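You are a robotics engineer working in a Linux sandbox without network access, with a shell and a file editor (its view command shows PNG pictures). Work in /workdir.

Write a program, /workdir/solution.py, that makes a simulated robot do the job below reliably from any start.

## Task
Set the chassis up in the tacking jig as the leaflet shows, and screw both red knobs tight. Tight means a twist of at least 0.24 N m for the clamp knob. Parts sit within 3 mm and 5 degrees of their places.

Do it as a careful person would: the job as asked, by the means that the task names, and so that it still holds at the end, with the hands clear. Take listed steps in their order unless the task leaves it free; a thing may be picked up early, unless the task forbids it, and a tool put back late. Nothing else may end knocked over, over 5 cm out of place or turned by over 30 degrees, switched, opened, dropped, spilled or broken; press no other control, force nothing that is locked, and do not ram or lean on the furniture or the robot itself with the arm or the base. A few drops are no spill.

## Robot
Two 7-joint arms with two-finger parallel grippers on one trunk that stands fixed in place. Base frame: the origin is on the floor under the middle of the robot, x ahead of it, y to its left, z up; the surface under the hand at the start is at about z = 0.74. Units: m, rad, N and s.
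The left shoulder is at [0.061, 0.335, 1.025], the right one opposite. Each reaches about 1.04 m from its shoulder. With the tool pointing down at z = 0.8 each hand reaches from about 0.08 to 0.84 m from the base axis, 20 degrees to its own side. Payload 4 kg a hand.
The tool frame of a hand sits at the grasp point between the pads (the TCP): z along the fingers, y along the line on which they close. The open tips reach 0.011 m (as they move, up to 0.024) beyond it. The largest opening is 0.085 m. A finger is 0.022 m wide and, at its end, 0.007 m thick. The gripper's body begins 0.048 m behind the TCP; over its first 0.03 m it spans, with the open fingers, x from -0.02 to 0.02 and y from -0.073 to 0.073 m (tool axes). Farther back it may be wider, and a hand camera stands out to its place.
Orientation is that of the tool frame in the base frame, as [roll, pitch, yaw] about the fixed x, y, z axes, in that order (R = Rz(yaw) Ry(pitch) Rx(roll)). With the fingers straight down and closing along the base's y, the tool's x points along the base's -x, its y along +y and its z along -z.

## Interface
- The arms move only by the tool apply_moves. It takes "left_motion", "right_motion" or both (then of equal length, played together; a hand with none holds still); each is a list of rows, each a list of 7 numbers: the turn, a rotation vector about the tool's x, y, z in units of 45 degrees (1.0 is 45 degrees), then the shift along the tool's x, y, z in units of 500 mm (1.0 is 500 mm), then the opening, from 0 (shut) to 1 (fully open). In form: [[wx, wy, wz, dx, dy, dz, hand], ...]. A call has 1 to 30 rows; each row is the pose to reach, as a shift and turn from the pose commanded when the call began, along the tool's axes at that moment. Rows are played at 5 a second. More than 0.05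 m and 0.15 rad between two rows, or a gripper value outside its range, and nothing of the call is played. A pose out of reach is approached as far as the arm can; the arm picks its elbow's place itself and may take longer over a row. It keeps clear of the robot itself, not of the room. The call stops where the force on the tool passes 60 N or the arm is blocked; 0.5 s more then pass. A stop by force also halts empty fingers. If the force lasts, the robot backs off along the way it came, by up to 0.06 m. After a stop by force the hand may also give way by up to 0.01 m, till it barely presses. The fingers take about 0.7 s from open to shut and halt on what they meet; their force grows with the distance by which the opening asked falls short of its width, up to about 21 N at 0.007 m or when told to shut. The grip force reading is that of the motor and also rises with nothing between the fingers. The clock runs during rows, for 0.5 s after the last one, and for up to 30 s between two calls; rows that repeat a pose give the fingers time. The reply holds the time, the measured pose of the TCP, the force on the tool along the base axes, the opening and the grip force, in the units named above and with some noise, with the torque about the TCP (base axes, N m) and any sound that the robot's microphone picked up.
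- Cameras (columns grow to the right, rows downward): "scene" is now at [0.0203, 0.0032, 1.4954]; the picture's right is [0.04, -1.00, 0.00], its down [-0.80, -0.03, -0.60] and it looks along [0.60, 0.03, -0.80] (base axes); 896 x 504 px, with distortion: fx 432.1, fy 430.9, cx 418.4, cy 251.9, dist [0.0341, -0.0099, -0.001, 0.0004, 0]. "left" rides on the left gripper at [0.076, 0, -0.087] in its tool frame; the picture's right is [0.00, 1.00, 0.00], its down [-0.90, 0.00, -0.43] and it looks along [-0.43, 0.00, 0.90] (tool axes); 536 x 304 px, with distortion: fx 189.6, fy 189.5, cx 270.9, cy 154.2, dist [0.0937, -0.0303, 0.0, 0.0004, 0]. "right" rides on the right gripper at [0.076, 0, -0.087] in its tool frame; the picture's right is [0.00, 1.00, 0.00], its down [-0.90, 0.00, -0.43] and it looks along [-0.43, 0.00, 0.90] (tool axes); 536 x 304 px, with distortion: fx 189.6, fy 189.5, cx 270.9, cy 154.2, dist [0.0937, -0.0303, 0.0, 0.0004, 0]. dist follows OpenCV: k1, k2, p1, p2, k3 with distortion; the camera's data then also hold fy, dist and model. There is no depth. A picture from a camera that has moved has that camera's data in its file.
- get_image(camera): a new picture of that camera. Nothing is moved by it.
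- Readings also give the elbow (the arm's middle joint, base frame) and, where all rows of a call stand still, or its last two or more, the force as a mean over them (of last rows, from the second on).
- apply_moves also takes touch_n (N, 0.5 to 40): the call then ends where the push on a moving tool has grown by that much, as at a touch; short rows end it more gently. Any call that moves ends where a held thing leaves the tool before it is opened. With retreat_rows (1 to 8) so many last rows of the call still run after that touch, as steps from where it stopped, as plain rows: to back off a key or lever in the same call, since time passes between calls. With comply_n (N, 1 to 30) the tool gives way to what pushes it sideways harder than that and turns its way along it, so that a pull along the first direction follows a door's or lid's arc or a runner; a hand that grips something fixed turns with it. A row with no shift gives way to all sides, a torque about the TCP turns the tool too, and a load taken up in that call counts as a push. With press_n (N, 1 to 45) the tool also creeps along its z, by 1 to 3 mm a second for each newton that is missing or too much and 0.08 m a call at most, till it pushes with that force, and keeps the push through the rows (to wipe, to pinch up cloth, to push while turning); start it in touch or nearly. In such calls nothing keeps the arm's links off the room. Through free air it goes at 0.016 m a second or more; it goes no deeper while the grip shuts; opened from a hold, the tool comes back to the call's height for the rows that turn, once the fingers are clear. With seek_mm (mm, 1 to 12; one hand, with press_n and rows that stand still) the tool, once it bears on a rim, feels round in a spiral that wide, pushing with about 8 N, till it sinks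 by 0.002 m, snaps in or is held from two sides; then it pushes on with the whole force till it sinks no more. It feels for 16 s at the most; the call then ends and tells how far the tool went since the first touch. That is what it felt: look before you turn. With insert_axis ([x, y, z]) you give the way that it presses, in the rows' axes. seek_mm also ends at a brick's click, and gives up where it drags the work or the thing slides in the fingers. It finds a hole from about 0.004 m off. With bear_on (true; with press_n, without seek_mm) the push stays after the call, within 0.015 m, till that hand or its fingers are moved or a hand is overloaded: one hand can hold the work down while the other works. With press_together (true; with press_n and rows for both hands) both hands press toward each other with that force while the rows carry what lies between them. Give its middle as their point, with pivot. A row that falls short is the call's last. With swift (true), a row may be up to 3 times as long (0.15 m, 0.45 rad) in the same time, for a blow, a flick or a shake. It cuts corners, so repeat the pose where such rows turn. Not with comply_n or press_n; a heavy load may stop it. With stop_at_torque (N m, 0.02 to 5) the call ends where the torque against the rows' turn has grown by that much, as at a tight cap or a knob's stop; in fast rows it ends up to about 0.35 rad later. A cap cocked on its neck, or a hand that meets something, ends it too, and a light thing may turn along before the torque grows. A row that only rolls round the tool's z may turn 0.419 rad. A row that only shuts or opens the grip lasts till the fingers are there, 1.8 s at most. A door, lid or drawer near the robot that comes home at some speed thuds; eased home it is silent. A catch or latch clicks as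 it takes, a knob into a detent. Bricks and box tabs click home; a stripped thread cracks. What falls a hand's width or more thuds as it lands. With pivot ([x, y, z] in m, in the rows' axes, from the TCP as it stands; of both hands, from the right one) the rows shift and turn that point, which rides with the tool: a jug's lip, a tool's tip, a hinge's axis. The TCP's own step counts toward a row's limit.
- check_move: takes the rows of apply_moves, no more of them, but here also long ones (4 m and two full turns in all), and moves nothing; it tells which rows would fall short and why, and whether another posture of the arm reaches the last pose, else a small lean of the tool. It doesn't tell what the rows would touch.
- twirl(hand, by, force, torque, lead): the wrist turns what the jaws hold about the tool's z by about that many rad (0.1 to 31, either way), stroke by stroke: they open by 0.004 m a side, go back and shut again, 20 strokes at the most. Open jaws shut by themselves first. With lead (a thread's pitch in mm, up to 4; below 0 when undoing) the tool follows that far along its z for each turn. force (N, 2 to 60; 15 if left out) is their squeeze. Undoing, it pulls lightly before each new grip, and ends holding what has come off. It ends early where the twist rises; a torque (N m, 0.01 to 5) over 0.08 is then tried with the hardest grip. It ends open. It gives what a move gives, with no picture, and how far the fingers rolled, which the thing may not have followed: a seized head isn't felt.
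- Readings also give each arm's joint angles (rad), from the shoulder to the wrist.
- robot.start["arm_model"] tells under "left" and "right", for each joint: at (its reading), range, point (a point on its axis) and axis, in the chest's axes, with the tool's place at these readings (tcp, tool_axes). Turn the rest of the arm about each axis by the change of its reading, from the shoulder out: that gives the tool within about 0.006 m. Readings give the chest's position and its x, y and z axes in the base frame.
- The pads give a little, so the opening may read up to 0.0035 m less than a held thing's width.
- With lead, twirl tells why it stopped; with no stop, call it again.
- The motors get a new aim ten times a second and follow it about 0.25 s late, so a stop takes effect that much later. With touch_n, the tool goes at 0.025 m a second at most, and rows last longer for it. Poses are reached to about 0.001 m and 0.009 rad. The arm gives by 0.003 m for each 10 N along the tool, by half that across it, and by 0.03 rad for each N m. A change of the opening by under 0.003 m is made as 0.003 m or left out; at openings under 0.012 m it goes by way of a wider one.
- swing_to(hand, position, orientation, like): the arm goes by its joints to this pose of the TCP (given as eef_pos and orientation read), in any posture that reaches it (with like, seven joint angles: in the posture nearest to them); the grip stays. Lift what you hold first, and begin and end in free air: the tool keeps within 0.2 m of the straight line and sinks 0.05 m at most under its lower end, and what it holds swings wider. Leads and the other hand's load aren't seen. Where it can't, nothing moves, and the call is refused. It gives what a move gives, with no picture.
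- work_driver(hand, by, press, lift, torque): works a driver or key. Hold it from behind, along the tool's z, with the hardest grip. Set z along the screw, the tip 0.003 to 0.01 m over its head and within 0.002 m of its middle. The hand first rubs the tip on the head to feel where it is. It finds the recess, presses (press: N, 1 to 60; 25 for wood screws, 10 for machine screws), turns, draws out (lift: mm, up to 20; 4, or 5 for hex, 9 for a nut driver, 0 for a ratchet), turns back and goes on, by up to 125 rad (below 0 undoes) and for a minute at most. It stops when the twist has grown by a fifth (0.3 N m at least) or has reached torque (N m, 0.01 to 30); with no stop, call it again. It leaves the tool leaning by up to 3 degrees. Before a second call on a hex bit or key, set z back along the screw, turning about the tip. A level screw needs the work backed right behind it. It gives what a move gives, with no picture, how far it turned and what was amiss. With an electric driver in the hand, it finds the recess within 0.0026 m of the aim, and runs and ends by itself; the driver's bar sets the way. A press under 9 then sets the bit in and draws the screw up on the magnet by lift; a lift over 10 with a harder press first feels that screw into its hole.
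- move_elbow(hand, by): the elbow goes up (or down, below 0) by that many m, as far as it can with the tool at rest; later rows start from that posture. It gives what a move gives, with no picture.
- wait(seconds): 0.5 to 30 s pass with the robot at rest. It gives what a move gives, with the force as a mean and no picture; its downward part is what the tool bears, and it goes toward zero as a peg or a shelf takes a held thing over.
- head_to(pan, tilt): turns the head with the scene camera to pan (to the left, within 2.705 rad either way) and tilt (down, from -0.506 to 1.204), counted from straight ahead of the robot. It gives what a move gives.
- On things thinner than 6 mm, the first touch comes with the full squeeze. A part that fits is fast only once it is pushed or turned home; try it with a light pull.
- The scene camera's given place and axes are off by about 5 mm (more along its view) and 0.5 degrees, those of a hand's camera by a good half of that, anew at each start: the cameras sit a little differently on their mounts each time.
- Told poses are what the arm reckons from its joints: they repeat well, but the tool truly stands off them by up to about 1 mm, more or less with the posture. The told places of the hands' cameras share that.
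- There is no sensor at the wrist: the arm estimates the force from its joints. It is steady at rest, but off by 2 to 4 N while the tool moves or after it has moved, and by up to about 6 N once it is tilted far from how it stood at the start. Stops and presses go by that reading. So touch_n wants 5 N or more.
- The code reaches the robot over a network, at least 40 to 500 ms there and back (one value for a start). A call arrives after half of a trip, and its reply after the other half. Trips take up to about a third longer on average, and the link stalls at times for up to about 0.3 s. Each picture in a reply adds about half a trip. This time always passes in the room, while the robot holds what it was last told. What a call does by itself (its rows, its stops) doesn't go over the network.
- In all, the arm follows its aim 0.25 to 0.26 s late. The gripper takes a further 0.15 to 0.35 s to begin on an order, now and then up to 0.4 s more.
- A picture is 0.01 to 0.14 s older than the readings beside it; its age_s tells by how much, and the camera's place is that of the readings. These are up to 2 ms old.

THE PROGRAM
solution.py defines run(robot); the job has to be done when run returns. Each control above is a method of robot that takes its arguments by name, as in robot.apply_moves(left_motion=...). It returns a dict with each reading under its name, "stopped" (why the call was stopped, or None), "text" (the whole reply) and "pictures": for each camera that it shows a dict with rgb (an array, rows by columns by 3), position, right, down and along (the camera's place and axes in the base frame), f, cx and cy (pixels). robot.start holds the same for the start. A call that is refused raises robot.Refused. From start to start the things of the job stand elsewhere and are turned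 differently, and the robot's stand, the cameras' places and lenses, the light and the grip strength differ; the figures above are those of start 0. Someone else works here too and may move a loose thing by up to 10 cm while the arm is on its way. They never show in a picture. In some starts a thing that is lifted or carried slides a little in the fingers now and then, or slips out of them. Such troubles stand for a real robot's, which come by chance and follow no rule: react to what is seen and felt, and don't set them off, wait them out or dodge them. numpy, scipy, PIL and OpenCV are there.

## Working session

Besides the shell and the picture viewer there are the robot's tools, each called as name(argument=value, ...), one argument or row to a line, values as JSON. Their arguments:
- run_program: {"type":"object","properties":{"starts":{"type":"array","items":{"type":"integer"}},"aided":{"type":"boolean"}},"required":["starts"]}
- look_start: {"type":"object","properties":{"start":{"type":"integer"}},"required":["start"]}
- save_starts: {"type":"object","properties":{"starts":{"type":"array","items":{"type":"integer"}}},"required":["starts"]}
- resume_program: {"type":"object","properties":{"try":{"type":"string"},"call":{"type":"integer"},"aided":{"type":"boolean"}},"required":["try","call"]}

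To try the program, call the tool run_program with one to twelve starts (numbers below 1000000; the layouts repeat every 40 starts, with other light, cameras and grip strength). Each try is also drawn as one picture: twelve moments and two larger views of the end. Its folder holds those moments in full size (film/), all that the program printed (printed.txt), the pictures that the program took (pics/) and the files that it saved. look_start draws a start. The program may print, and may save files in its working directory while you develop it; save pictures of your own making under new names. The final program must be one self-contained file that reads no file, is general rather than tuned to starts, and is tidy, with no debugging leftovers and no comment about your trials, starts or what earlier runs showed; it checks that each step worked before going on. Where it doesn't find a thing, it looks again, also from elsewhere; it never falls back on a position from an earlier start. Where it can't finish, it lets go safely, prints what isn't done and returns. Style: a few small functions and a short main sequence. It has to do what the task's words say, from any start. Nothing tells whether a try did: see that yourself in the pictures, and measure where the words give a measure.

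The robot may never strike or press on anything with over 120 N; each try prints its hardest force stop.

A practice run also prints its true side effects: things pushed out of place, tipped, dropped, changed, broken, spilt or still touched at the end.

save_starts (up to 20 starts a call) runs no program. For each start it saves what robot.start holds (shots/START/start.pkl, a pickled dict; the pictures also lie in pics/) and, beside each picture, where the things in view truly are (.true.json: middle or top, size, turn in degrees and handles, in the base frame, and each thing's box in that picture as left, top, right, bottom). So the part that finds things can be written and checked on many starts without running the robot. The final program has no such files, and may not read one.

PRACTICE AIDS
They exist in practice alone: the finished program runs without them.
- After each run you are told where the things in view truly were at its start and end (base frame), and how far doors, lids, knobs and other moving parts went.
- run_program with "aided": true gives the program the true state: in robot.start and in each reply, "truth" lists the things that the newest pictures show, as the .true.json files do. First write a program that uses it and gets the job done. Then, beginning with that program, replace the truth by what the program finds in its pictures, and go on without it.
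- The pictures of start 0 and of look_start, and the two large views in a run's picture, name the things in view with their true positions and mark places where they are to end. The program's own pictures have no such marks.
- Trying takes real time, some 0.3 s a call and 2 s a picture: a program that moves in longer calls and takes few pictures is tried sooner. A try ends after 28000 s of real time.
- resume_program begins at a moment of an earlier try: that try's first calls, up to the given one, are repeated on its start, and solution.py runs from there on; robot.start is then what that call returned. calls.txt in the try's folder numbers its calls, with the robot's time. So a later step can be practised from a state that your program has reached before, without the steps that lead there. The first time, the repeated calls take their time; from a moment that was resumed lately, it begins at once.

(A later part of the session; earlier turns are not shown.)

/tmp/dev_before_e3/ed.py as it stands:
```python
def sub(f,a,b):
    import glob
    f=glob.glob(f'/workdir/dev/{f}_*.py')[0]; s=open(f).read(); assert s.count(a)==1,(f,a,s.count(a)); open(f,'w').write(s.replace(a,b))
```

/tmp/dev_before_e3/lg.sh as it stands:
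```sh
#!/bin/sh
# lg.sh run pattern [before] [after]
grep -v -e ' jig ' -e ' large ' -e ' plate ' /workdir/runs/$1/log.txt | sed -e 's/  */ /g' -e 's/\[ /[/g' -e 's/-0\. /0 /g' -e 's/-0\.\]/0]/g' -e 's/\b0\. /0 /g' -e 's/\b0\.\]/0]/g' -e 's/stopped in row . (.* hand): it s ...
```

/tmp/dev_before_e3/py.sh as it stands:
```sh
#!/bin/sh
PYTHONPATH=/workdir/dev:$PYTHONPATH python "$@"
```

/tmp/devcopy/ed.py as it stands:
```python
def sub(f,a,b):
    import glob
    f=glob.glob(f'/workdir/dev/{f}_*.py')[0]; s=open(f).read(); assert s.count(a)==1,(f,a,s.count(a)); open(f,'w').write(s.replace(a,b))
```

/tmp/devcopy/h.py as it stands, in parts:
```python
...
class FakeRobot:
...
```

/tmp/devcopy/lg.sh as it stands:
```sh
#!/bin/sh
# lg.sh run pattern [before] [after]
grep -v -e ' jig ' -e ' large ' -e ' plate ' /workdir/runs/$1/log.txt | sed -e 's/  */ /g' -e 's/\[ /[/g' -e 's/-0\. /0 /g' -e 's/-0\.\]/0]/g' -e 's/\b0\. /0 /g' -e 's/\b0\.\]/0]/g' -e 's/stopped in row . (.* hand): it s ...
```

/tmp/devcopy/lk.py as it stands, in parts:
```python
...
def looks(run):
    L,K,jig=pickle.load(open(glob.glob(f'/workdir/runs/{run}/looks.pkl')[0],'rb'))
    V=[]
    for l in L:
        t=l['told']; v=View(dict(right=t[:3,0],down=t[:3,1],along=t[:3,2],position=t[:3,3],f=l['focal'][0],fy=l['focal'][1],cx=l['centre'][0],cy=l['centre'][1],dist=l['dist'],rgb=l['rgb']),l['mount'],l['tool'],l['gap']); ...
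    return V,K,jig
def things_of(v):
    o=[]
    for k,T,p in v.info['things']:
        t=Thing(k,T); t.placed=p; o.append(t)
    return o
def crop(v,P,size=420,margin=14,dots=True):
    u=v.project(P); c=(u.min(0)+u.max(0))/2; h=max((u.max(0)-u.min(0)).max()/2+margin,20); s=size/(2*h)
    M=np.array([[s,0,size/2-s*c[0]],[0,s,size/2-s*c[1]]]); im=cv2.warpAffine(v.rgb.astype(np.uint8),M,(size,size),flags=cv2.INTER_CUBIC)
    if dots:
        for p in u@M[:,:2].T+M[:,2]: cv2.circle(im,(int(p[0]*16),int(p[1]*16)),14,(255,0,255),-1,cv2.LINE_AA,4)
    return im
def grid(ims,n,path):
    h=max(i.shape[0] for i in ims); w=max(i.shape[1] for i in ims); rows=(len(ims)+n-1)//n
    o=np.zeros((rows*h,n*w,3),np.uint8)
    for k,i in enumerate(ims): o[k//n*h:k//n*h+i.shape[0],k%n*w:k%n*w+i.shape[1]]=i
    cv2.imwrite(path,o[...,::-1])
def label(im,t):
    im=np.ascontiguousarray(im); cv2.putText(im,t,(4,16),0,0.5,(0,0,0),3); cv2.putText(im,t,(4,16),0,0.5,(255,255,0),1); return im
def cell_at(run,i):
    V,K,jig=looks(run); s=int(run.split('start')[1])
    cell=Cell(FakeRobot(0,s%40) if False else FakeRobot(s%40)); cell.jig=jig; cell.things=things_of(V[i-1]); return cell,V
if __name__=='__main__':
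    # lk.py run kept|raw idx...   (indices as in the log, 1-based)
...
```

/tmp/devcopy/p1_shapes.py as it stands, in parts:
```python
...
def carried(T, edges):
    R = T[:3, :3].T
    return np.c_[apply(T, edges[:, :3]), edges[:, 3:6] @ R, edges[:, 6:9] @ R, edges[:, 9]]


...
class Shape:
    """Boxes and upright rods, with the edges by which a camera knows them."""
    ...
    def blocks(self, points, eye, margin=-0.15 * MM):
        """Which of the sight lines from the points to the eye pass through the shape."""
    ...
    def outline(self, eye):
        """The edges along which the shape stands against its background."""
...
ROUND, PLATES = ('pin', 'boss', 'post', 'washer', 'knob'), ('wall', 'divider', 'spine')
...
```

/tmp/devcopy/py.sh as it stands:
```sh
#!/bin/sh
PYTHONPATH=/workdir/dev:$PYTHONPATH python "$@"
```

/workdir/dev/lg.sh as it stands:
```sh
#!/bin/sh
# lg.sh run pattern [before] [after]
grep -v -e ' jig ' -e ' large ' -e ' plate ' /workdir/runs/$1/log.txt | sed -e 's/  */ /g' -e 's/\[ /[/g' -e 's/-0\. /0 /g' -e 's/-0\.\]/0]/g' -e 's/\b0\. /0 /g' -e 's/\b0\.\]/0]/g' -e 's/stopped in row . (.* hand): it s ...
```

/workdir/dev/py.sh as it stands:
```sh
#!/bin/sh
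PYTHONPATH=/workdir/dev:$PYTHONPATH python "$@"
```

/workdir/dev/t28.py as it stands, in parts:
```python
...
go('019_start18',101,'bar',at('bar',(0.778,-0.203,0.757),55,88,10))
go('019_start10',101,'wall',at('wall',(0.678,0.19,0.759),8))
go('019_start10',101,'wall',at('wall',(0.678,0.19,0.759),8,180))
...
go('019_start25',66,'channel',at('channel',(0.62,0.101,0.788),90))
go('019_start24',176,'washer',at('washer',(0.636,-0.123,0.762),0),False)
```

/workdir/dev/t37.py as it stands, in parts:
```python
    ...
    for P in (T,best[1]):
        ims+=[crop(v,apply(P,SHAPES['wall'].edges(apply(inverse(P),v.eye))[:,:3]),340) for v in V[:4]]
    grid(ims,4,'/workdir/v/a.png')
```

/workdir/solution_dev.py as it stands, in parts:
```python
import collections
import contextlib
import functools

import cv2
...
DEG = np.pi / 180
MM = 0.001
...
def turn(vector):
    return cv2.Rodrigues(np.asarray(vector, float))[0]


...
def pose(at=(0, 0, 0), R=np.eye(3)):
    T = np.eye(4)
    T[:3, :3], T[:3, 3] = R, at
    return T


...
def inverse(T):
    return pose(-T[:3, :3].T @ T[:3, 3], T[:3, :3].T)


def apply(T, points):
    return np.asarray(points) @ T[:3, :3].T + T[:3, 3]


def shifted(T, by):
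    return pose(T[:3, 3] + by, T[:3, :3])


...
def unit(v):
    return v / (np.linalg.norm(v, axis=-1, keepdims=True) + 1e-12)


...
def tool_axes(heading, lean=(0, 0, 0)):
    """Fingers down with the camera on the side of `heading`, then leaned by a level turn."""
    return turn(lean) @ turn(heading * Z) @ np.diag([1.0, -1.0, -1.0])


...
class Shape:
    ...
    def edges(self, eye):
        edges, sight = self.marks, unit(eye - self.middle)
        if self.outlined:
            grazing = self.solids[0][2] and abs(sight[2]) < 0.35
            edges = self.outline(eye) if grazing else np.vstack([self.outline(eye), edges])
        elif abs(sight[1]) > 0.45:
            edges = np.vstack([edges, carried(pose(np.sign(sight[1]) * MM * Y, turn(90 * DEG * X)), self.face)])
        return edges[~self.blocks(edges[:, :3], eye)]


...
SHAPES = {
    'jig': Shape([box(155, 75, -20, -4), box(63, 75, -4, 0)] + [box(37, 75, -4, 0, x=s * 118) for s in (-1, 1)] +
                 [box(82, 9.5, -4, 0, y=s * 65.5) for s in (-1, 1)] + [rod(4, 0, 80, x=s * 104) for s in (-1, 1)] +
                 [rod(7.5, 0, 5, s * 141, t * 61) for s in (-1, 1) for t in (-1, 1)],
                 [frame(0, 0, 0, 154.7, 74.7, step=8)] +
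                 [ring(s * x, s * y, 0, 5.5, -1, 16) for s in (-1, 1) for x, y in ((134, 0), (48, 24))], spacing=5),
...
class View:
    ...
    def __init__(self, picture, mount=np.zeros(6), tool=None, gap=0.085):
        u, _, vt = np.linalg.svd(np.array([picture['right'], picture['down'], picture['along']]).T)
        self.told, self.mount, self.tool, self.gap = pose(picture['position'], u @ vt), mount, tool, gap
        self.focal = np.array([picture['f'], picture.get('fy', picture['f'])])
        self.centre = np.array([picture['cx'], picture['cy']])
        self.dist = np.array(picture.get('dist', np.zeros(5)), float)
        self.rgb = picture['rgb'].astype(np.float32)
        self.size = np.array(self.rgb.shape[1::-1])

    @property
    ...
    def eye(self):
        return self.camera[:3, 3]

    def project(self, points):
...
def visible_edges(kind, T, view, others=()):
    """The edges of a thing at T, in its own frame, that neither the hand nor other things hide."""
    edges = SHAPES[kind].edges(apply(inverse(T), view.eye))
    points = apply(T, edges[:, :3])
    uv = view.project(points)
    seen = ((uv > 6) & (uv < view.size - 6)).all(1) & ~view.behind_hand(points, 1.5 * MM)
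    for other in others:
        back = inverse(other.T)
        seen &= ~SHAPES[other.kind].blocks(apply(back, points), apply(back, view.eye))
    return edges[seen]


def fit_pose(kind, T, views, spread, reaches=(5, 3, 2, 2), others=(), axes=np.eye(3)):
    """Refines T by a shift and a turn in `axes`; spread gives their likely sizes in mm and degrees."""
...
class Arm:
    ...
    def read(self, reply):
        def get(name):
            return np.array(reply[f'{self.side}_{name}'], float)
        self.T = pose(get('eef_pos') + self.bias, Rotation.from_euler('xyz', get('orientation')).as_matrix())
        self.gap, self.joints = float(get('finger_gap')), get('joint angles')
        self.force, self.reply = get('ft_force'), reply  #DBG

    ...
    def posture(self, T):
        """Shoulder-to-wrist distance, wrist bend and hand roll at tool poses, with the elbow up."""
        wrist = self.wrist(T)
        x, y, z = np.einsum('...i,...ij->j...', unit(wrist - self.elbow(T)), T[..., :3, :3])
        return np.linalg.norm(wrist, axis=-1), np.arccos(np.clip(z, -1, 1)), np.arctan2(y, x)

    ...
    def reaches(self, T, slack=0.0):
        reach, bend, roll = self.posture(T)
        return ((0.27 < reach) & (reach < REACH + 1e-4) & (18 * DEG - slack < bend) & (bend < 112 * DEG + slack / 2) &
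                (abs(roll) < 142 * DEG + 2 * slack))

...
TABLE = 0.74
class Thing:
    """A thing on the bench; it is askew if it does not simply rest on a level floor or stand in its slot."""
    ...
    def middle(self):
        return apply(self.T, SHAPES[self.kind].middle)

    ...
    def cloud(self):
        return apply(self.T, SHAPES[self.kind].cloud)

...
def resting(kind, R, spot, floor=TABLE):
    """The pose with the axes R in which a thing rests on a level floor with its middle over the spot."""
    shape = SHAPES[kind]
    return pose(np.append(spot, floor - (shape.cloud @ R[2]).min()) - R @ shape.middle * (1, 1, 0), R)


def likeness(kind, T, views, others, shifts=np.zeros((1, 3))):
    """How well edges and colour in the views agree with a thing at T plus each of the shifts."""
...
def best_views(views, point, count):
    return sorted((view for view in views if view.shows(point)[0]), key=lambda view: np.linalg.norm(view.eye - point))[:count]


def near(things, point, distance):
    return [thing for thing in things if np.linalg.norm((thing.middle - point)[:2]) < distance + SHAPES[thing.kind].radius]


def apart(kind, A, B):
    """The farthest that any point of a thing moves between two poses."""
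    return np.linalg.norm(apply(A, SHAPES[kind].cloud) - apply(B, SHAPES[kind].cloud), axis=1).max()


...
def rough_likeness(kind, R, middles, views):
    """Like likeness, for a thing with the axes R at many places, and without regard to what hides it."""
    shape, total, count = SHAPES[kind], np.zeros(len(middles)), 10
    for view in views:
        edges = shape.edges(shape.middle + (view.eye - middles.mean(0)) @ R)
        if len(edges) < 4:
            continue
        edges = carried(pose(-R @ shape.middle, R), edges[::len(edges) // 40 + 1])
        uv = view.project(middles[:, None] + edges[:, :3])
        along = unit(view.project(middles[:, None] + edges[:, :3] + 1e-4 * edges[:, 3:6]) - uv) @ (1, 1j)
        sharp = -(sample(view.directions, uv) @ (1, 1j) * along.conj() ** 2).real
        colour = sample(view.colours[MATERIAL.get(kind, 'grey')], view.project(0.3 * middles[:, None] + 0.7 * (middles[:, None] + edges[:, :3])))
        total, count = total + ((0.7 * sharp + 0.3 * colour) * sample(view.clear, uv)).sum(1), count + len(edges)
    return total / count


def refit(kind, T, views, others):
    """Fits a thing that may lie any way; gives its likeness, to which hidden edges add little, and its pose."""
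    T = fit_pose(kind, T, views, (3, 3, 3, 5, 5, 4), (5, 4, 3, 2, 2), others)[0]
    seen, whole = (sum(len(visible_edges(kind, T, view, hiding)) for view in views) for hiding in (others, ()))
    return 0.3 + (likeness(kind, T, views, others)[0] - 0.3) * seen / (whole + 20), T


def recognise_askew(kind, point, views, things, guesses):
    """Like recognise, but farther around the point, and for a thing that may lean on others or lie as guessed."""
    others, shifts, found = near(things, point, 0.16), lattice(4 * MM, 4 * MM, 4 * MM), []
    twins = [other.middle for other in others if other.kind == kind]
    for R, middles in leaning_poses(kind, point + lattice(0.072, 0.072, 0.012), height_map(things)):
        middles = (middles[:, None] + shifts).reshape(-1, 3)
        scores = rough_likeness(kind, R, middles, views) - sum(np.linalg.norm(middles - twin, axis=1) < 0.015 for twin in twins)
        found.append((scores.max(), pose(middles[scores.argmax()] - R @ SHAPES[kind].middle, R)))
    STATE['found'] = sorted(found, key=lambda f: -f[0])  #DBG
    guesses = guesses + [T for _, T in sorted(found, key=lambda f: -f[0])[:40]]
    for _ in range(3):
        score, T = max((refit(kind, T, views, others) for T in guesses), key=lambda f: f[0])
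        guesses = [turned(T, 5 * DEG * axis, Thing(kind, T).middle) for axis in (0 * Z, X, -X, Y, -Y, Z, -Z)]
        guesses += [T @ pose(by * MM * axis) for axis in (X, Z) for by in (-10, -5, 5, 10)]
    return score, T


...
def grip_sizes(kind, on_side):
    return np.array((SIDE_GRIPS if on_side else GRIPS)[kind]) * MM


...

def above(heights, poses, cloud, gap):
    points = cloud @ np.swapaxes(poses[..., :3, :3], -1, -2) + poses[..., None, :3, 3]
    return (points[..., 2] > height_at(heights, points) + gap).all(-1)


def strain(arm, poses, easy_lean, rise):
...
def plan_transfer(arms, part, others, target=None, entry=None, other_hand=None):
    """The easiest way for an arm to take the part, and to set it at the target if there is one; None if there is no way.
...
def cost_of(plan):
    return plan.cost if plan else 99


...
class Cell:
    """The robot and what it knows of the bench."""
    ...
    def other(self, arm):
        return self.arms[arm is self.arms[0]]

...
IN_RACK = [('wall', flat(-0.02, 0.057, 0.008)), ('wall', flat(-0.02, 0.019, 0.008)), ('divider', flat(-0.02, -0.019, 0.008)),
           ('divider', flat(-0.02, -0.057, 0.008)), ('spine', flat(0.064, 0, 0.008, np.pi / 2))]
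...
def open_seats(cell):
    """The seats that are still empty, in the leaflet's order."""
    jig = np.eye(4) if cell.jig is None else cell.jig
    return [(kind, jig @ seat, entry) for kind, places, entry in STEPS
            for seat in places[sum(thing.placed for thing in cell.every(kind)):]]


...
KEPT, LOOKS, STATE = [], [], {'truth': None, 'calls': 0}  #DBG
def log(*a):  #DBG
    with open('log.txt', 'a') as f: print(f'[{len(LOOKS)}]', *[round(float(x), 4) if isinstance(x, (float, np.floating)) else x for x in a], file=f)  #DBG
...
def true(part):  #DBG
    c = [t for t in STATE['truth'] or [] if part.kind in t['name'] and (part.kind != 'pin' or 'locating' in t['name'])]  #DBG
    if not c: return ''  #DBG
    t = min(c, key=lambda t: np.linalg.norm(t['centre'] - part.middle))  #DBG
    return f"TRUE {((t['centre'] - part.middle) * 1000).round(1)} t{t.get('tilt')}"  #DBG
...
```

```bash
cd /workdir/runs; df -h /workdir | tail -1; for d in 02[1-9]* 03*; do [ -f $d/looks.pkl ] && grep -H ASKEW $d/log.txt | sed -e 's/  */ /g' -e 's/\[ /[/g' -e 's/\/log.txt:/ /' | cut -c1-170; done | grep -E "wall|divider|spine|channel"
```

```text
/dev/vda        252G   11G   71G  13% /
030_start51 [72] ASKEW wall 0.76 [620.69 139.65 785.24] [-0.16 0.23 0.96] True trace [621.11 122.46 769.55] 
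030_start53 [54] ASKEW channel 0.77 [368.68 306.1 760.2 ] [-0. -0.01 1. ] True trace [367.35 307.58 740. ] 
030_start56 [106] ASKEW divider 0.73 [550.61 -12.59 778.43] [-0.01 0.28 -0.96] True trace [608.6 -36.87 769.17] 
032_start45 [120] ASKEW channel 0.78 [397.78 175.97 760.21] [-0. -0.01 1. ] True trace [380.32 196.18 740. ] 
032_start45 [142] ASKEW divider 0.78 [637.39 318.28 766.8 ] [0. -0.01 1. ] True trace [636.94 319.51 758. ] 
```

```bash
cd /workdir/dev; W=200 ./lg.sh 032_start49 "pin|TROUBLE|gap 0.01[5-9]" | head -90
```

```text
[30] small pin 0.62 [0.31 -0.16 0.76] 0; 0.49 [0.49 0.11 0.75] 90; 0.37 [0.69 -0.29 0.78] 0;
[38] close pin 0.73 [0.31 -0.16 0.76] 0; 0.53 [0.49 0.12 0.75] 90; 0.49 [0.7 -0.29 0.78] 0; 0.47 [0.69 -0.24 0.79] 0;
--
[40] gap 0.0157 [2.4 -0.6 0.7]
--
[42] gap 0.016 [-0.9 0 1.4]
--
[46] gap 0.016 [0.4 -0.5 1.3]
--
[50] again pin 0.63 [0.03 -0.24 0.25] tilt 90 2 
[50] PLAN pin left 0.04 lean [0 0] head 0 [0 -4. 16.5] swing 0 from [0.49 0.11 0.75] to [0.52 -0.04 0.75] stop 457.9
--
[50] gap 0.0157 [0.2 -0.4 -1. ]
--
[52] again pin 0.53 [1.14 -1.65 -0.05] tilt 90 2 
[52] PLAN pin left 6.58 lean [45. -45.] head 29 [0 4. 9.5] swing 30 from [0.5 -0.04 0.75] to [0.41 -0.01 0.74] stop 491.8
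--
[52] gap 0.0173 [0.1 2.6 -0.3]
--
[54] again pin 0.01 [7.5 6. 0 ] tilt 0 2 
[54] TROUBLE the pin is no longer where it was 521.1 447.6
--
[76] small pin 0.65 [0.31 -0.16 0.76] 0; 0.50 [0.43 0.05 0.75] 90; 0.34 [0.46 0.13 0.76] 8;
--
[84] close pin 0.76 [0.31 -0.16 0.76] 0; 0.52 [0.43 0.05 0.75] 90; 0.50 [0.7 -0.29 0.78] 0;
[84] again pin 0.0 [-12. -12. 14.02] tilt 0 0 
[84] TROUBLE the pin is no longer where it was 697.0 703.8
--
[104] small pin 0.46 [0.69 -0.28 0.78] 0; 0.42 [0.69 -0.23 0.78] 0; 0.33 [0.36 0.02 0.76] 0;
[112] close pin 0.51 [0.7 -0.29 0.78] 0; 0.50 [0.69 -0.24 0.79] 0;
--
[116] again pin 0.15 [8.33 0.93 -7.88] tilt 0 2 
[116] TROUBLE the pin is no longer where it was 897.0 932.6
--
[140] small pin 0.64 [0.31 -0.16 0.76] 0; 0.34 [0.3 0.09 0.76] 0; 0.32 [0.62 -0.01 0.78] 0;
[148] close pin 0.72 [0.31 -0.16 0.76] 0;
--
[156] ASKEW pin 0.51 [692.52 -291.81 780.69] [-0.02 0.01 1. ] True trace [697.68 -290.12 769.77] 
[160] ASKEW pin 0.47 [696.93 -285.75 782.56] [0.01 0.02 1. ] True trace [694.25 -238.37 766. ] 
--
[164] again pin 0.11 [-3.25 1.32 -4.59] tilt 1 2 
[164] TROUBLE the pin is no longer where it was 1181.3 1323.9
[168] ASKEW pin 0.3 [672.67 -289.71 747.17] [0.13 0.81 -0.57] True trace [692.52 -291.81 766. ] 
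--
[188] small pin 0.65 [0.31 -0.16 0.76] 0; 0.33 [0.43 0.05 0.75] 90; 0.32 [0.36 0.02 0.76] 0;
--
[196] close pin 0.75 [0.31 -0.16 0.76] 0; 0.32 [0.43 0.05 0.75] 102; 0.26 [0.3 0.1 0.78] 96;
--
[198] again pin 0.56 [1.24 -0.5 0.21] tilt 90 2 
[198] PLAN pin right 5.4 lean [52.5 -37.5] head 158 [0 4. 8.5] swing 15 from [0.43 0.05 0.75] to [0.35 -0.06 0.74] stop 1567.1
--
[198] gap 0.0173 [-0.5 1.4 -0.7]
--
[200] again pin 0.09 [11.19 13.55 -14.04] tilt 90 2 
[200] TROUBLE the pin is no longer where it was 1613.8 1603.1
--
[220] small pin 0.49 [0.39 -0.03 0.75] 90; 0.33 [0.36 0.02 0.76] 8; 0.31 [0.46 0.13 0.76] 7;
[228] close pin 0.60 [0.49 -0.03 0.76] 0; 0.47 [0.39 -0.04 0.75] 102; 0.24 [0.37 0.03 0.75] 102;
--
[230] again pin 0.4 [-2.2 -4.64 -0.14] tilt 0 2 
[230] PLAN pin left 0.3 lean [0 0] head -45 [2.83 -2.83 13.5 ] swing 0 from [0.49 -0.03 0.76] to [0.6 0.15 0.75] seat 1812.7
--
[230] TROUBLE the fingers did not get hold of the pin 1824.3 1802.1
[234] ASKEW pin 0.6 [485.56 -30.57 753.83] [-0.05 0 1. ] True trace [487.33 -32.12 743.63] 
--
[256] small pin 0.62 [0.31 -0.16 0.76] 0; 0.50 [0.39 -0.03 0.75] 90; 0.36 [0.3 0.09 0.76] 0;
--
[260] again pin 0.04 [0 0 0] tilt 3 2 
[260] TROUBLE the pin is no longer where it was 2055.9 2019.9
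[264] ASKEW pin 0.51 [421.83 -22.45 760.69] [-0.05 0.03 1. ] True trace [485.56 -30.57 740. ] 
--
[268] again pin 0.04 [0 0 0] tilt 4 2 
[268] TROUBLE the pin is no longer where it was 2143.5 2108.6
[272] ASKEW pin 0.59 [348.21 -50.9 752.6 ] [0.16 0.29 0.94] True trace [421.83 -22.45 740. ] 
--
[290] small pin 0.66 [0.31 -0.16 0.76] 0; 0.47 [0.37 -0.03 0.75] 90; 0.33 [0.36 0.02 0.76] 0;
[298] close pin 0.75 [0.31 -0.16 0.76] 0; 0.47 [0.37 -0.03 0.75] 90; 0.33 [0.28 0.09 0.76] 6;
--
[310] again pin 0.63 [0.94 1.25 0.31] tilt 90 2 
[310] PLAN pin left 0.22 lean [0 0] head -106 [0 -4. 16.5] swing 0 from [0.37 -0.03 0.75] to [0.49 0.11 0.75] stop 2455.5
--
[310] gap 0.0157 [1. -1.8 -0.1]
--
[312] again pin 0.58 [-0.79 -1.48 -0.06] tilt 90 2 
[314] again pin 0.6 [0.01 0 0.01] tilt 90 2 
[314] PLAN pin right 5.75 lean [45. -45.] head 102 [0 4. 9.5] swing 15 from [0.49 0.09 0.75] to [0.41 -0.01 0.74] stop 2525.4
--
[314] gap 0.0164 [-1. 1.8 0.6]
--
[316] again pin 0.66 [-3.5 2.66 -0.16] tilt 0 2 
```

```bash
cd /workdir/dev; cat > t38.py <<'E'
from lk import *
import h
cell,V=cell_at('032_start49',50); del V
h.swings=lambda part:[(part.T,grip_sizes(part.kind,False)[0],0)]
others=[t for t in cell.things if not (t.kind=='pin' and t.T[2,2]<0.5)]
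kind=sys.argv[1]
for spot in ((0.42,0),(0.5,-0.04),(0.35,-0.05)):
    o=[]
    for yaw in range(0,360,15):
        p=Thing(kind,resting(kind,turn(yaw*DEG*Z)@turn(90*DEG*X),spot))
        pl=plan_transfer(cell.arms,p,others,resting(kind,np.eye(3),(0.41,-0.01)))
        o.append(f'{yaw}:{cost_of(pl):.1f}{pl.arm.side[0] if pl else ""}')
    print(spot,*o,flush=True)
E
time ./py.sh t38.py pin
```

```text
(0.42, 0) 0:99.0 15:99.0 30:99.0 45:99.0 60:99.0 75:99.0 90:99.0 105:99.0 120:99.0 135:99.0 150:99.0 165:99.0 180:99.0 195:99.0 210:99.0 225:99.0 240:99.0 255:99.0 270:99.0 285:99.0 300:99.0 315:99.0 330:99.0 345:99.0
(0.5, -0.04) 0:99.0 15:99.0 30:3.5r 45:3.5r 60:4.5r 75:99.0 90:99.0 105:99.0 120:99.0 135:3.5l 150:3.5l 165:3.5l 180:99.0 195:3.1r 210:3.5r 225:3.5r 240:99.0 255:99.0 270:99.0 285:3.5l 300:3.1l 315:3.1l 330:3.1l 345:3.4l
(0.35, -0.05) 0:99.0 15:99.0 30:99.0 45:99.0 60:99.0 75:99.0 90:99.0 105:99.0 120:99.0 135:99.0 150:99.0 165:99.0 180:99.0 195:99.0 210:99.0 225:99.0 240:99.0 255:99.0 270:99.0 285:99.0 300:99.0 315:99.0 330:99.0 345:99.0
real	0m16.718s
user	0m16.065s
sys	0m0.767s
```

```bash
cd /workdir/dev; cat > t38.py <<'E'
from lk import *
import h
cell,V=cell_at('032_start49',50); del V
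print([(t.kind,t.middle.round(2)) for t in cell.things])
h.swings=lambda part:[(part.T,grip_sizes(part.kind,False)[0],0)]
others=cell.things[:1]
kind=sys.argv[1]
for spot in ((0.42,0),(0.5,-0.04),(0.35,-0.05),(0.45,0.15),(0.45,0.3)):
    o=[]
    for yaw in range(0,360,15):
        p=Thing(kind,resting(kind,turn(yaw*DEG*Z)@turn(90*DEG*X),spot))
        pl=plan_transfer(cell.arms,p,others,resting(kind,np.eye(3),(0.41,-0.01)))
        o.append(f'{yaw}:{cost_of(pl):.1f}{pl.arm.side[0] if pl else ""}')
    print(spot,*o,flush=True)
E
time ./py.sh t38.py pin
```

```text
[('jig', array([0.62, 0.1 , 0.8 ])), ('leaflet', array([0.83, 0.07, 0.87])), ('bin', array([ 0.92, -0.47,  0.78])), ('rack', array([0.68, 0.44, 0.75])), ('block', array([ 0.71, -0.21,  0.75])), ('channel', array([0.37, 0.11, 0.76])), ('wall', array([0.69, 0.5 , 0.77])), ('wall', array([0.67, 0.47, 0.77])), ('divider', array([0.65, 0.44, 0.77])), ('divider', array([0.63, 0.4 , 0.77])), ('spine', array([0.73, 0.41, 0.77])), ('washer', array([ 0.69, -0.29,  0.77])), ('washer', array([ 0.69, -0.24,  0.77])), ('bar', array([0.62, 0.17, 0.76])), ('bar', array([0.62, 0.03, 0.76])), ('strap', array([ 0.42, -0.11,  0.74])), ('strap', array([ 0.54, -0.27,  0.74])), ('knob', array([ 0.46, -0.35,  0.75])), ('knob', array([ 0.53, -0.11,  0.75])), ('boss', array([0.46, 0.04, 0.75])), ('boss', array([ 0.54, -0.33,  0.75])), ('post', array([0.78, 0.16, 0.77])), ('post', array([ 0.73, -0.09,  0.77])), ('pin', array([ 0.31, -0.16,  0.76])), ('pin', array([0.49, 0.12, 0.75]))]
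(0.42, 0) 0:99.0 15:99.0 30:99.0 45:99.0 60:99.0 75:99.0 90:99.0 105:99.0 120:99.0 135:99.0 150:99.0 165:99.0 180:99.0 195:99.0 210:99.0 225:99.0 240:99.0 255:99.0 270:99.0 285:99.0 300:99.0 315:99.0 330:99.0 345:99.0
(0.5, -0.04) 0:99.0 15:99.0 30:3.5r 45:3.5r 60:4.5r 75:99.0 90:99.0 105:99.0 120:99.0 135:3.5l 150:3.5l 165:3.5l 180:99.0 195:3.1r 210:3.5r 225:3.5r 240:99.0 255:99.0 270:99.0 285:3.5l 300:3.1l 315:3.1l 330:3.0l 345:3.4l
(0.35, -0.05) 0:99.0 15:99.0 30:99.0 45:99.0 60:99.0 75:99.0 90:99.0 105:99.0 120:99.0 135:99.0 150:99.0 165:99.0 180:99.0 195:99.0 210:99.0 225:99.0 240:99.0 255:99.0 270:99.0 285:99.0 300:99.0 315:99.0 330:99.0 345:99.0
(0.45, 0.15) 0:99.0 15:3.5r 30:3.1r 45:3.1r 60:3.2r 75:99.0 90:99.0 105:99.0 120:99.0 135:99.0 150:99.0 165:99.0 180:99.0 195:99.0 210:99.0 225:3.1r 240:3.0r 255:3.1r 270:3.5r 285:99.0 300:99.0 315:99.0 330:99.0 345:99.0
(0.45, 0.3) 0:3.1r 15:3.0r 30:3.0r 45:99.0 60:99.0 75:99.0 90:99.0 105:99.0 120:99.0 135:99.0 150:99.0 165:99.0 180:99.0 195:99.0 210:99.0 225:99.0 240:99.0 255:3.2r 270:3.0r 285:3.1r 300:3.1r 315:99.0 330:99.0 345:99.0
real	0m25.569s
user	0m25.112s
sys	0m0.636s
```

```bash
cd /workdir/dev; cat > t39.py <<'E'
from lk import *
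cell=Cell(FakeRobot(9)); arm=cell.arms[1]
for spot in ((0.35,-0.05),(0.42,0),(0.5,-0.04),(0.55,0)):
    out=unit(np.array([*spot,0])-arm.shoulder*(1,1,0)); a0=np.arctan2(out[1],out[0])
    for way in (0,45,70,90,110,135,180):
        d=turn((a0+way*DEG)*Z)[0]*(1,-1,1)
        o=[]
        for side in (0,np.pi):
            T=pose((*spot,0.76),tool_axes(a0+way*DEG+side,45*DEG*np.cross(d,Z)))
            r,b,ro=arm.posture(T); o.append(f'{r:.2f} bend {b/DEG:.0f} roll {ro/DEG:.0f} {arm.reaches(T)}')
        print(spot,way,o)
E
./py.sh t39.py
```

```text
(0.35, -0.05) 0 ['0.20 bend 78 roll 180 False', '0.20 bend 78 roll 0 False']
(0.35, -0.05) 45 ['0.30 bend 46 roll -173 False', '0.30 bend 46 roll 7 True']
(0.35, -0.05) 70 ['0.39 bend 48 roll 165 False', '0.39 bend 48 roll -15 True']
(0.35, -0.05) 90 ['0.47 bend 58 roll 157 False', '0.47 bend 58 roll -23 True']
(0.35, -0.05) 110 ['0.53 bend 70 roll 156 False', '0.53 bend 70 roll -24 True']
(0.35, -0.05) 135 ['0.59 bend 83 roll 161 False', '0.59 bend 83 roll -19 True']
(0.35, -0.05) 180 ['0.63 bend 94 roll 180 False', '0.63 bend 94 roll -0 True']
(0.42, 0) 0 ['0.28 bend 55 roll 180 False', '0.28 bend 55 roll -0 True']
(0.42, 0) 45 ['0.38 bend 43 roll 168 False', '0.38 bend 43 roll -12 True']
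(0.42, 0) 70 ['0.47 bend 52 roll 150 False', '0.47 bend 52 roll -30 True']
(0.42, 0) 90 ['0.54 bend 65 roll 145 False', '0.54 bend 65 roll -35 True']
(0.42, 0) 110 ['0.61 bend 80 roll 147 False', '0.61 bend 80 roll -33 True']
(0.42, 0) 135 ['0.67 bend 97 roll 154 False', '0.67 bend 97 roll -26 True']
(0.42, 0) 180 ['0.71 bend 115 roll -180 False', '0.71 bend 115 roll -0 False']
(0.5, -0.04) 0 ['0.32 bend 47 roll -180 False', '0.32 bend 47 roll -0 True']
(0.5, -0.04) 45 ['0.41 bend 41 roll 160 False', '0.41 bend 41 roll -20 True']
(0.5, -0.04) 70 ['0.50 bend 53 roll 144 False', '0.50 bend 53 roll -36 True']
(0.5, -0.04) 90 ['0.58 bend 68 roll 140 True', '0.58 bend 68 roll -40 True']
(0.5, -0.04) 110 ['0.64 bend 85 roll 142 False', '0.64 bend 85 roll -38 True']
(0.5, -0.04) 135 ['0.71 bend 106 roll 149 False', '0.71 bend 106 roll -31 True']
(0.5, -0.04) 180 ['0.75 bend 131 roll 180 False', '0.75 bend 131 roll -0 False']
(0.55, 0) 0 ['0.38 bend 36 roll 180 False', '0.38 bend 36 roll -0 True']
(0.55, 0) 45 ['0.47 bend 40 roll 146 False', '0.47 bend 40 roll -34 True']
(0.55, 0) 70 ['0.56 bend 57 roll 133 True', '0.56 bend 57 roll -47 True']
(0.55, 0) 90 ['0.64 bend 75 roll 131 True', '0.64 bend 75 roll -49 True']
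(0.55, 0) 110 ['0.70 bend 96 roll 133 True', '0.70 bend 96 roll -47 True']
(0.55, 0) 135 ['0.77 bend 123 roll 139 False', '0.77 bend 123 roll -41 False']
(0.55, 0) 180 ['0.82 bend 132 roll 180 False', '0.82 bend 132 roll -0 False']
```

```bash
cd /workdir/dev; cat > t40.py <<'E'
# effect of the face threshold on the routine plate fits
from lk import *
import h
src=open('/workdir/dev/p1_shapes.py').read()
def set_thr(t):
    def edges(self, eye):
        edges, sight = self.marks, unit(eye - self.middle)
        if self.outlined:
            grazing = self.solids[0][2] and abs(sight[2]) < 0.35
            edges = self.outline(eye) if grazing else np.vstack([self.outline(eye), edges])
        elif abs(sight[1]) > t:
            edges = np.vstack([edges, carried(pose(np.sign(sight[1]) * MM * Y, turn(90 * DEG * X)), self.face)])
        return edges[~self.blocks(edges[:, :3], eye)]
    Shape.edges=edges
if __name__=='__main__':
  for run in sys.argv[1:]:
    V,K,jig=looks(run); out={}
    for t in (0.45,0.2):
        set_thr(t); o=[]
        th=things_of(V[45]); rack=[x for x in th if x.kind=='rack'][0]; views=best_views(V[10:26],rack.middle,4); slots=[Thing(k,rack.T@T) for k,T in IN_RACK]
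        o.append([round(float(fit_pose(s.kind,s.T,views,(2,2,0,0,0,1),(3,2,2),[rack]+[x for x in slots if x is not s])[1]),2) for s in slots])
        a=[]
        for i,kind,T,tag in K:
            if kind in PLATES and tag=='again':
                th=things_of(V[i]); p=min([x for x in th if x.kind==kind],key=lambda x:np.linalg.norm(x.T[:3,3]-T[:3,3]))
                F,s=fit_pose(kind,p.T,V[i-1:i+1],(3,3,.3,0,0,2),(5,3,2,2),near([x for x in th if x is not p],p.middle,0.05))
                a.append(f'{s:.2f}/{apart(kind,F,T)*1000:.1f}')
        print(run,t,o,*a,flush=True)
E
./py.sh t40.py 031_start56 031_start59 031_start60 031_start61 031_start63 031_start97 032_start47 032_start62 032_start78
```

```text
031_start56 0.45 [[0.94, 0.81, 0.92, 0.84, 0.94]] 0.98/0.0 0.99/0.0 1.00/0.0 1.00/0.0 0.97/0.0
031_start56 0.2 [[0.77, 0.81, 0.92, 0.84, 0.79]] 0.84/0.2 0.77/0.2 0.82/0.2 0.88/0.2 0.84/2.4
031_start59 0.45 [[0.94, 0.93, 0.94, 0.86, 0.76]] 1.00/0.0 1.00/0.0 0.94/0.0 0.98/0.0 0.87/0.0 0.93/0.0
031_start59 0.2 [[0.94, 0.93, 0.94, 0.83, 0.73]] 0.95/0.1 0.87/0.2 0.81/0.7 0.91/0.1 0.84/1.4 0.93/0.0
031_start60 0.45 [[0.76, 0.84, 0.75, 0.76, 0.84]] 0.94/0.0 0.88/0.0 0.90/0.0 0.86/0.0 0.96/0.0
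031_start60 0.2 [[0.77, 0.84, 0.75, 0.76, 0.78]] 0.92/0.1 0.91/1.6 0.69/0.3 0.81/0.3 0.96/0.0
031_start61 0.45 [[0.96, 0.94, 0.94, 0.91, 0.87]] 1.00/0.0 1.00/0.0 0.97/0.0 1.00/0.0 0.81/0.0
031_start61 0.2 [[0.89, 0.85, 0.94, 0.91, 0.8]] 0.86/0.2 0.84/0.1 0.86/0.1 0.91/0.1 0.80/1.5
031_start63 0.45 [[0.9, 0.91, 0.91, 0.84, 0.85]] 1.00/0.0 0.99/0.0 0.98/0.0 1.00/0.0 0.97/0.0
031_start63 0.2 [[0.9, 0.91, 0.91, 0.8, 0.78]] 0.88/0.2 0.84/0.1 0.91/0.1 0.89/0.1 0.84/0.2
031_start97 0.45 [[0.92, 0.94, 0.9, 0.83, 0.9]] 1.00/0.0 1.00/0.0 0.85/1.1 0.99/0.0 0.99/0.0 0.94/0.0
031_start97 0.2 [[0.92, 0.94, 0.9, 0.79, 0.76]] 0.90/0.1 0.84/0.1 0.66/3.2 0.91/0.1 0.90/0.0 0.88/0.3
032_start47 0.45 [[0.81, 0.88, 0.88, 0.82, 0.9]] 1.00/0.0 1.00/0.0 1.00/0.0 1.00/0.0 1.00/0.0
032_start47 0.2 [[0.81, 0.88, 0.78, 0.72, 0.77]] 0.79/0.1 0.81/0.1 0.92/0.1 0.93/0.1 0.88/0.0
032_start62 0.45 [[0.77, 0.71, 0.68, 0.72, 0.68]] 0.96/0.0 0.96/0.0 0.95/0.0 0.99/0.0 0.92/0.0 0.79/0.0
032_start62 0.2 [[0.76, 0.71, 0.68, 0.72, 0.71]] 0.64/0.4 0.89/1.7 0.89/1.3 0.92/0.2 0.76/0.2 0.79/0.0
032_start78 0.45 [[0.84, 0.9, 0.92, 0.88, 0.56]] 0.98/0.0 0.89/0.0 0.98/0.0 0.84/0.0 0.91/0.0
032_start78 0.2 [[0.84, 0.9, 0.92, 0.75, 0.63]] 0.89/0.1 0.70/1.5 0.92/0.2 0.94/1.4 0.78/1.0
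```

```bash
cd /workdir/dev; cat > e33.py <<'E'
from ed import sub
# memory
sub('p5','''def above(heights, poses, cloud, gap):
    points''','''def above(heights, poses, cloud, gap):
    """Whether the points stay that far above the heights, at one pose or at each of several."""
    if poses.ndim > 2 and len(poses) * len(cloud) > 200000:
        return np.concatenate([above(heights, half, cloud, gap) for half in np.array_split(poses, 2)])
    points''')
# askew search
sub('p0','import contextlib\n','import contextlib\nimport copy\n')
sub('p1','''    def edges(self, eye):
''','''    def edges(self, eye, least_facing):
        """The edges that show from the eye; those in a sheet's face count only if that is turned far enough toward it."""
''')
sub('p1','abs(sight[1]) > 0.45:','abs(sight[1]) > least_facing:')
sub('p2','''        self.size = np.array(self.rgb.shape[1::-1])
''','''        self.size, self.least_facing = np.array(self.rgb.shape[1::-1]), 0.45
''')
sub('p2','edges(apply(inverse(T), view.eye))','edges(apply(inverse(T), view.eye), view.least_facing)')
sub('p4','(view.eye - middles.mean(0)) @ R)','(view.eye - middles.mean(0)) @ R, view.least_facing)')
sub('p4','''def refit(kind, T, views, others):''','''def for_strays(view, things):
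    """The view for judging a part that may lie any way: known things' edges count for little, and a sheet has to show its face."""
    known = np.zeros(view.rgb.shape[:2], np.float32)
    for thing in things:
        outline = SHAPES[thing.kind].outline(apply(inverse(thing.T), view.eye))
        edges = carried(thing.T, np.vstack([outline, visible_edges(thing.kind, thing.T, view)]))
        dashes = view.project(edges[:, None, :3] + edges[:, None, 3:6] * [[-3 * MM], [3 * MM]])
        cv2.polylines(known, dashes.round().astype(np.int32), False, 1, 3)
    changed = copy.copy(view)
    changed.directions, changed.least_facing = view.directions * (1 - 0.7 * known[..., None]), 0.2
    return changed


def refit(kind, T, views, others):''')
sub('p4','''    return 0.3 + (likeness(kind, T, views, others)[0] - 0.3) * seen / (whole + 20), T''',
'''    sunk = Thing(kind, T).cloud[:, 2].min() < TABLE - 6 * MM
    return 0 if sunk else 0.3 + (likeness(kind, T, views, others)[0] - 0.3) * seen / (whole + 20), T''')
sub('p4','''    twins = [other.middle for other in others if other.kind == kind]
''','''    views = [for_strays(view, others) for view in views]
''')
sub('p4',''' - sum(np.linalg.norm(middles - twin, axis=1) < 0.015 for twin in twins)''','')
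E
python e33.py; cat > t41.py <<'E'
# askew search on stored cases
from lk import *
import re,h
CASES={'019_start10':[104,124],'019_start24':[112,247,285],'020_start10':[118,130,208,314,330,376,414,568,642],'020_start15':[38,50,98,160,182,188],'020_start18':[76,93,107,125],
 '020_start25':[86,128,194,206],'020_start26':[240],'020_start38':[192,208,222,248,276],'030_start51':[72],'030_start56':[106],'032_start45':[120,142],'032_start49':[156,234,264,272]}
def cases(part):
    for n,(run,ids) in enumerate(CASES.items()):
        if part is not None and n%2!=part: continue
        V,K,jig=looks(run)
        for l in open(f'/workdir/runs/{run}/log.txt'):
            m=re.match(r'\[(\d+)\] ASKEW (\w+) ([-\d.]+) \[(.*?)\] \[(.*?)\].*trace \[(.*?)\]',l)
            if m and int(m[1]) in ids:
                i=int(m[1]); yield run,i,m[2],float(m[3]),np.array(m[4].split(),float),np.array(m[6].split(),float)/1000,V[i-4:i],jig
if __name__=='__main__':
  out=[]
  for run,i,kind,s0,mid0,point,views,jig in cases(int(sys.argv[1])):
    cell=Cell(FakeRobot(0)); cell.jig=jig; cell.things=things_of(views[-1]); t0=time.time()
    guesses=[shifted(seat, Z * entry * share) for k, seat, entry in open_seats(cell) for share in (0, 0.4, 0.8) if k == kind and np.linalg.norm((seat[:3, 3] - point)[:2]) < 0.1]
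    s,T=recognise_askew(kind,point,views,cell.things,guesses); p=Thing(kind,T); STATE['truth']=views[-1].info['truth']
    print(run,i,kind,'old',s0,mid0,'new',round(s,2),(p.middle*1000).round(1),T[2,:3].round(2),true(p),round(time.time()-t0),flush=True)
    v=views[1]; out.append(label(crop(v,apply(T,SHAPES[kind].edges(apply(inverse(T),v.eye),0.2)[:,:3]),250,margin=25),f'{run[:3]}_{run[9:]} {i} {s:.2f}'))
  grid(out,6,f'/workdir/v/askew{sys.argv[1]}.png')
E
sed -i 's/edges(apply(inverse(P),v.eye))/edges(apply(inverse(P),v.eye),0.2)/' t37.py; ./py.sh t37.py
```

```text
[0.69  0.382 0.74 ] -3.518136278112122
0.5615721053206033 [0.667 0.371 0.774] [-0.002  0.597 -0.802] 57.13516616821289
0.46 [0.599 0.374 0.755] [ 0.  0. -1.] -95
0.45 [0.599 0.374 0.755] [ 0.  0. -1.] 85
0.43 [0.639 0.362 0.801] [ 0.  0. -1.] 175
0.43 [0.631 0.362 0.801] [ 0.  0. -1.] -5
0.42 [0.603 0.41  0.773] [ 0.  0. -1.] -100
0.42 [0.599 0.386 0.755] [ 0.  0. -1.] -90
0.41 [0.603 0.406 0.773] [ 0.  0. -1.] 80
0.41 [0.599 0.386 0.755] [ 0.  0. -1.] 90
0.4 [0.595 0.402 0.755] [ 0.     0.131 -0.991] 80
0.4 [0.591 0.354 0.767] [-0.242  0.127 -0.962] 95
0.39 [0.595 0.418 0.754] [ 0.     0.383 -0.924] 90
0.39 [0.599 0.438 0.755] [ 0.  0. -1.] 95
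near 28 0.36 [0.659 0.374 0.772] [ 0.     0.5   -0.866] 175
0.7923591452160479 [0.667 0.365 0.772] [-0.003  0.225  0.974] -3.537751253643934
```

```bash
cd /workdir/dev; cat > t42.py <<'E'
from t37 import *
views=[for_strays(v,things) for v in V[:4]]; ims=[]
for r in (37,143):
  for sgn in (1,):
    R=turn((-4 if r<90 else 176)*DEG*Z)@turn(r*DEG*X)
    s,T=max((refit('wall',pose(np.array((0.667+dx,0.372,0.774))-R@SHAPES['wall'].middle,R),views,things) for dx in (-0.004,0,0.004)),key=lambda f:f[0])
    print(r,s,Thing('wall',T).middle,T[2,:3],refit('wall',T,V[:4],things)[0])
    ims+=[crop(v,apply(T,visible_edges('wall',T,v,things)[:,:3]),340) for v in views]
ims+=[cv2.resize((np.linalg.norm(v.directions,axis=2)[...,None].repeat(3,2)*255).clip(0,255).astype(np.uint8)[:,116:420],(340,340)) for v in views]
grid(ims,4,'/workdir/v/a.png')
E
./py.sh t42.py
```

```text
[0.69  0.382 0.74 ] -3.518136278112122
37 0.6205867427392079 [0.667 0.371 0.774] [0.003 0.557 0.831] 0.7845899874449285
143 0.5294948154274277 [0.667 0.372 0.774] [-0.007  0.548 -0.837] 0.6614017696065273
```

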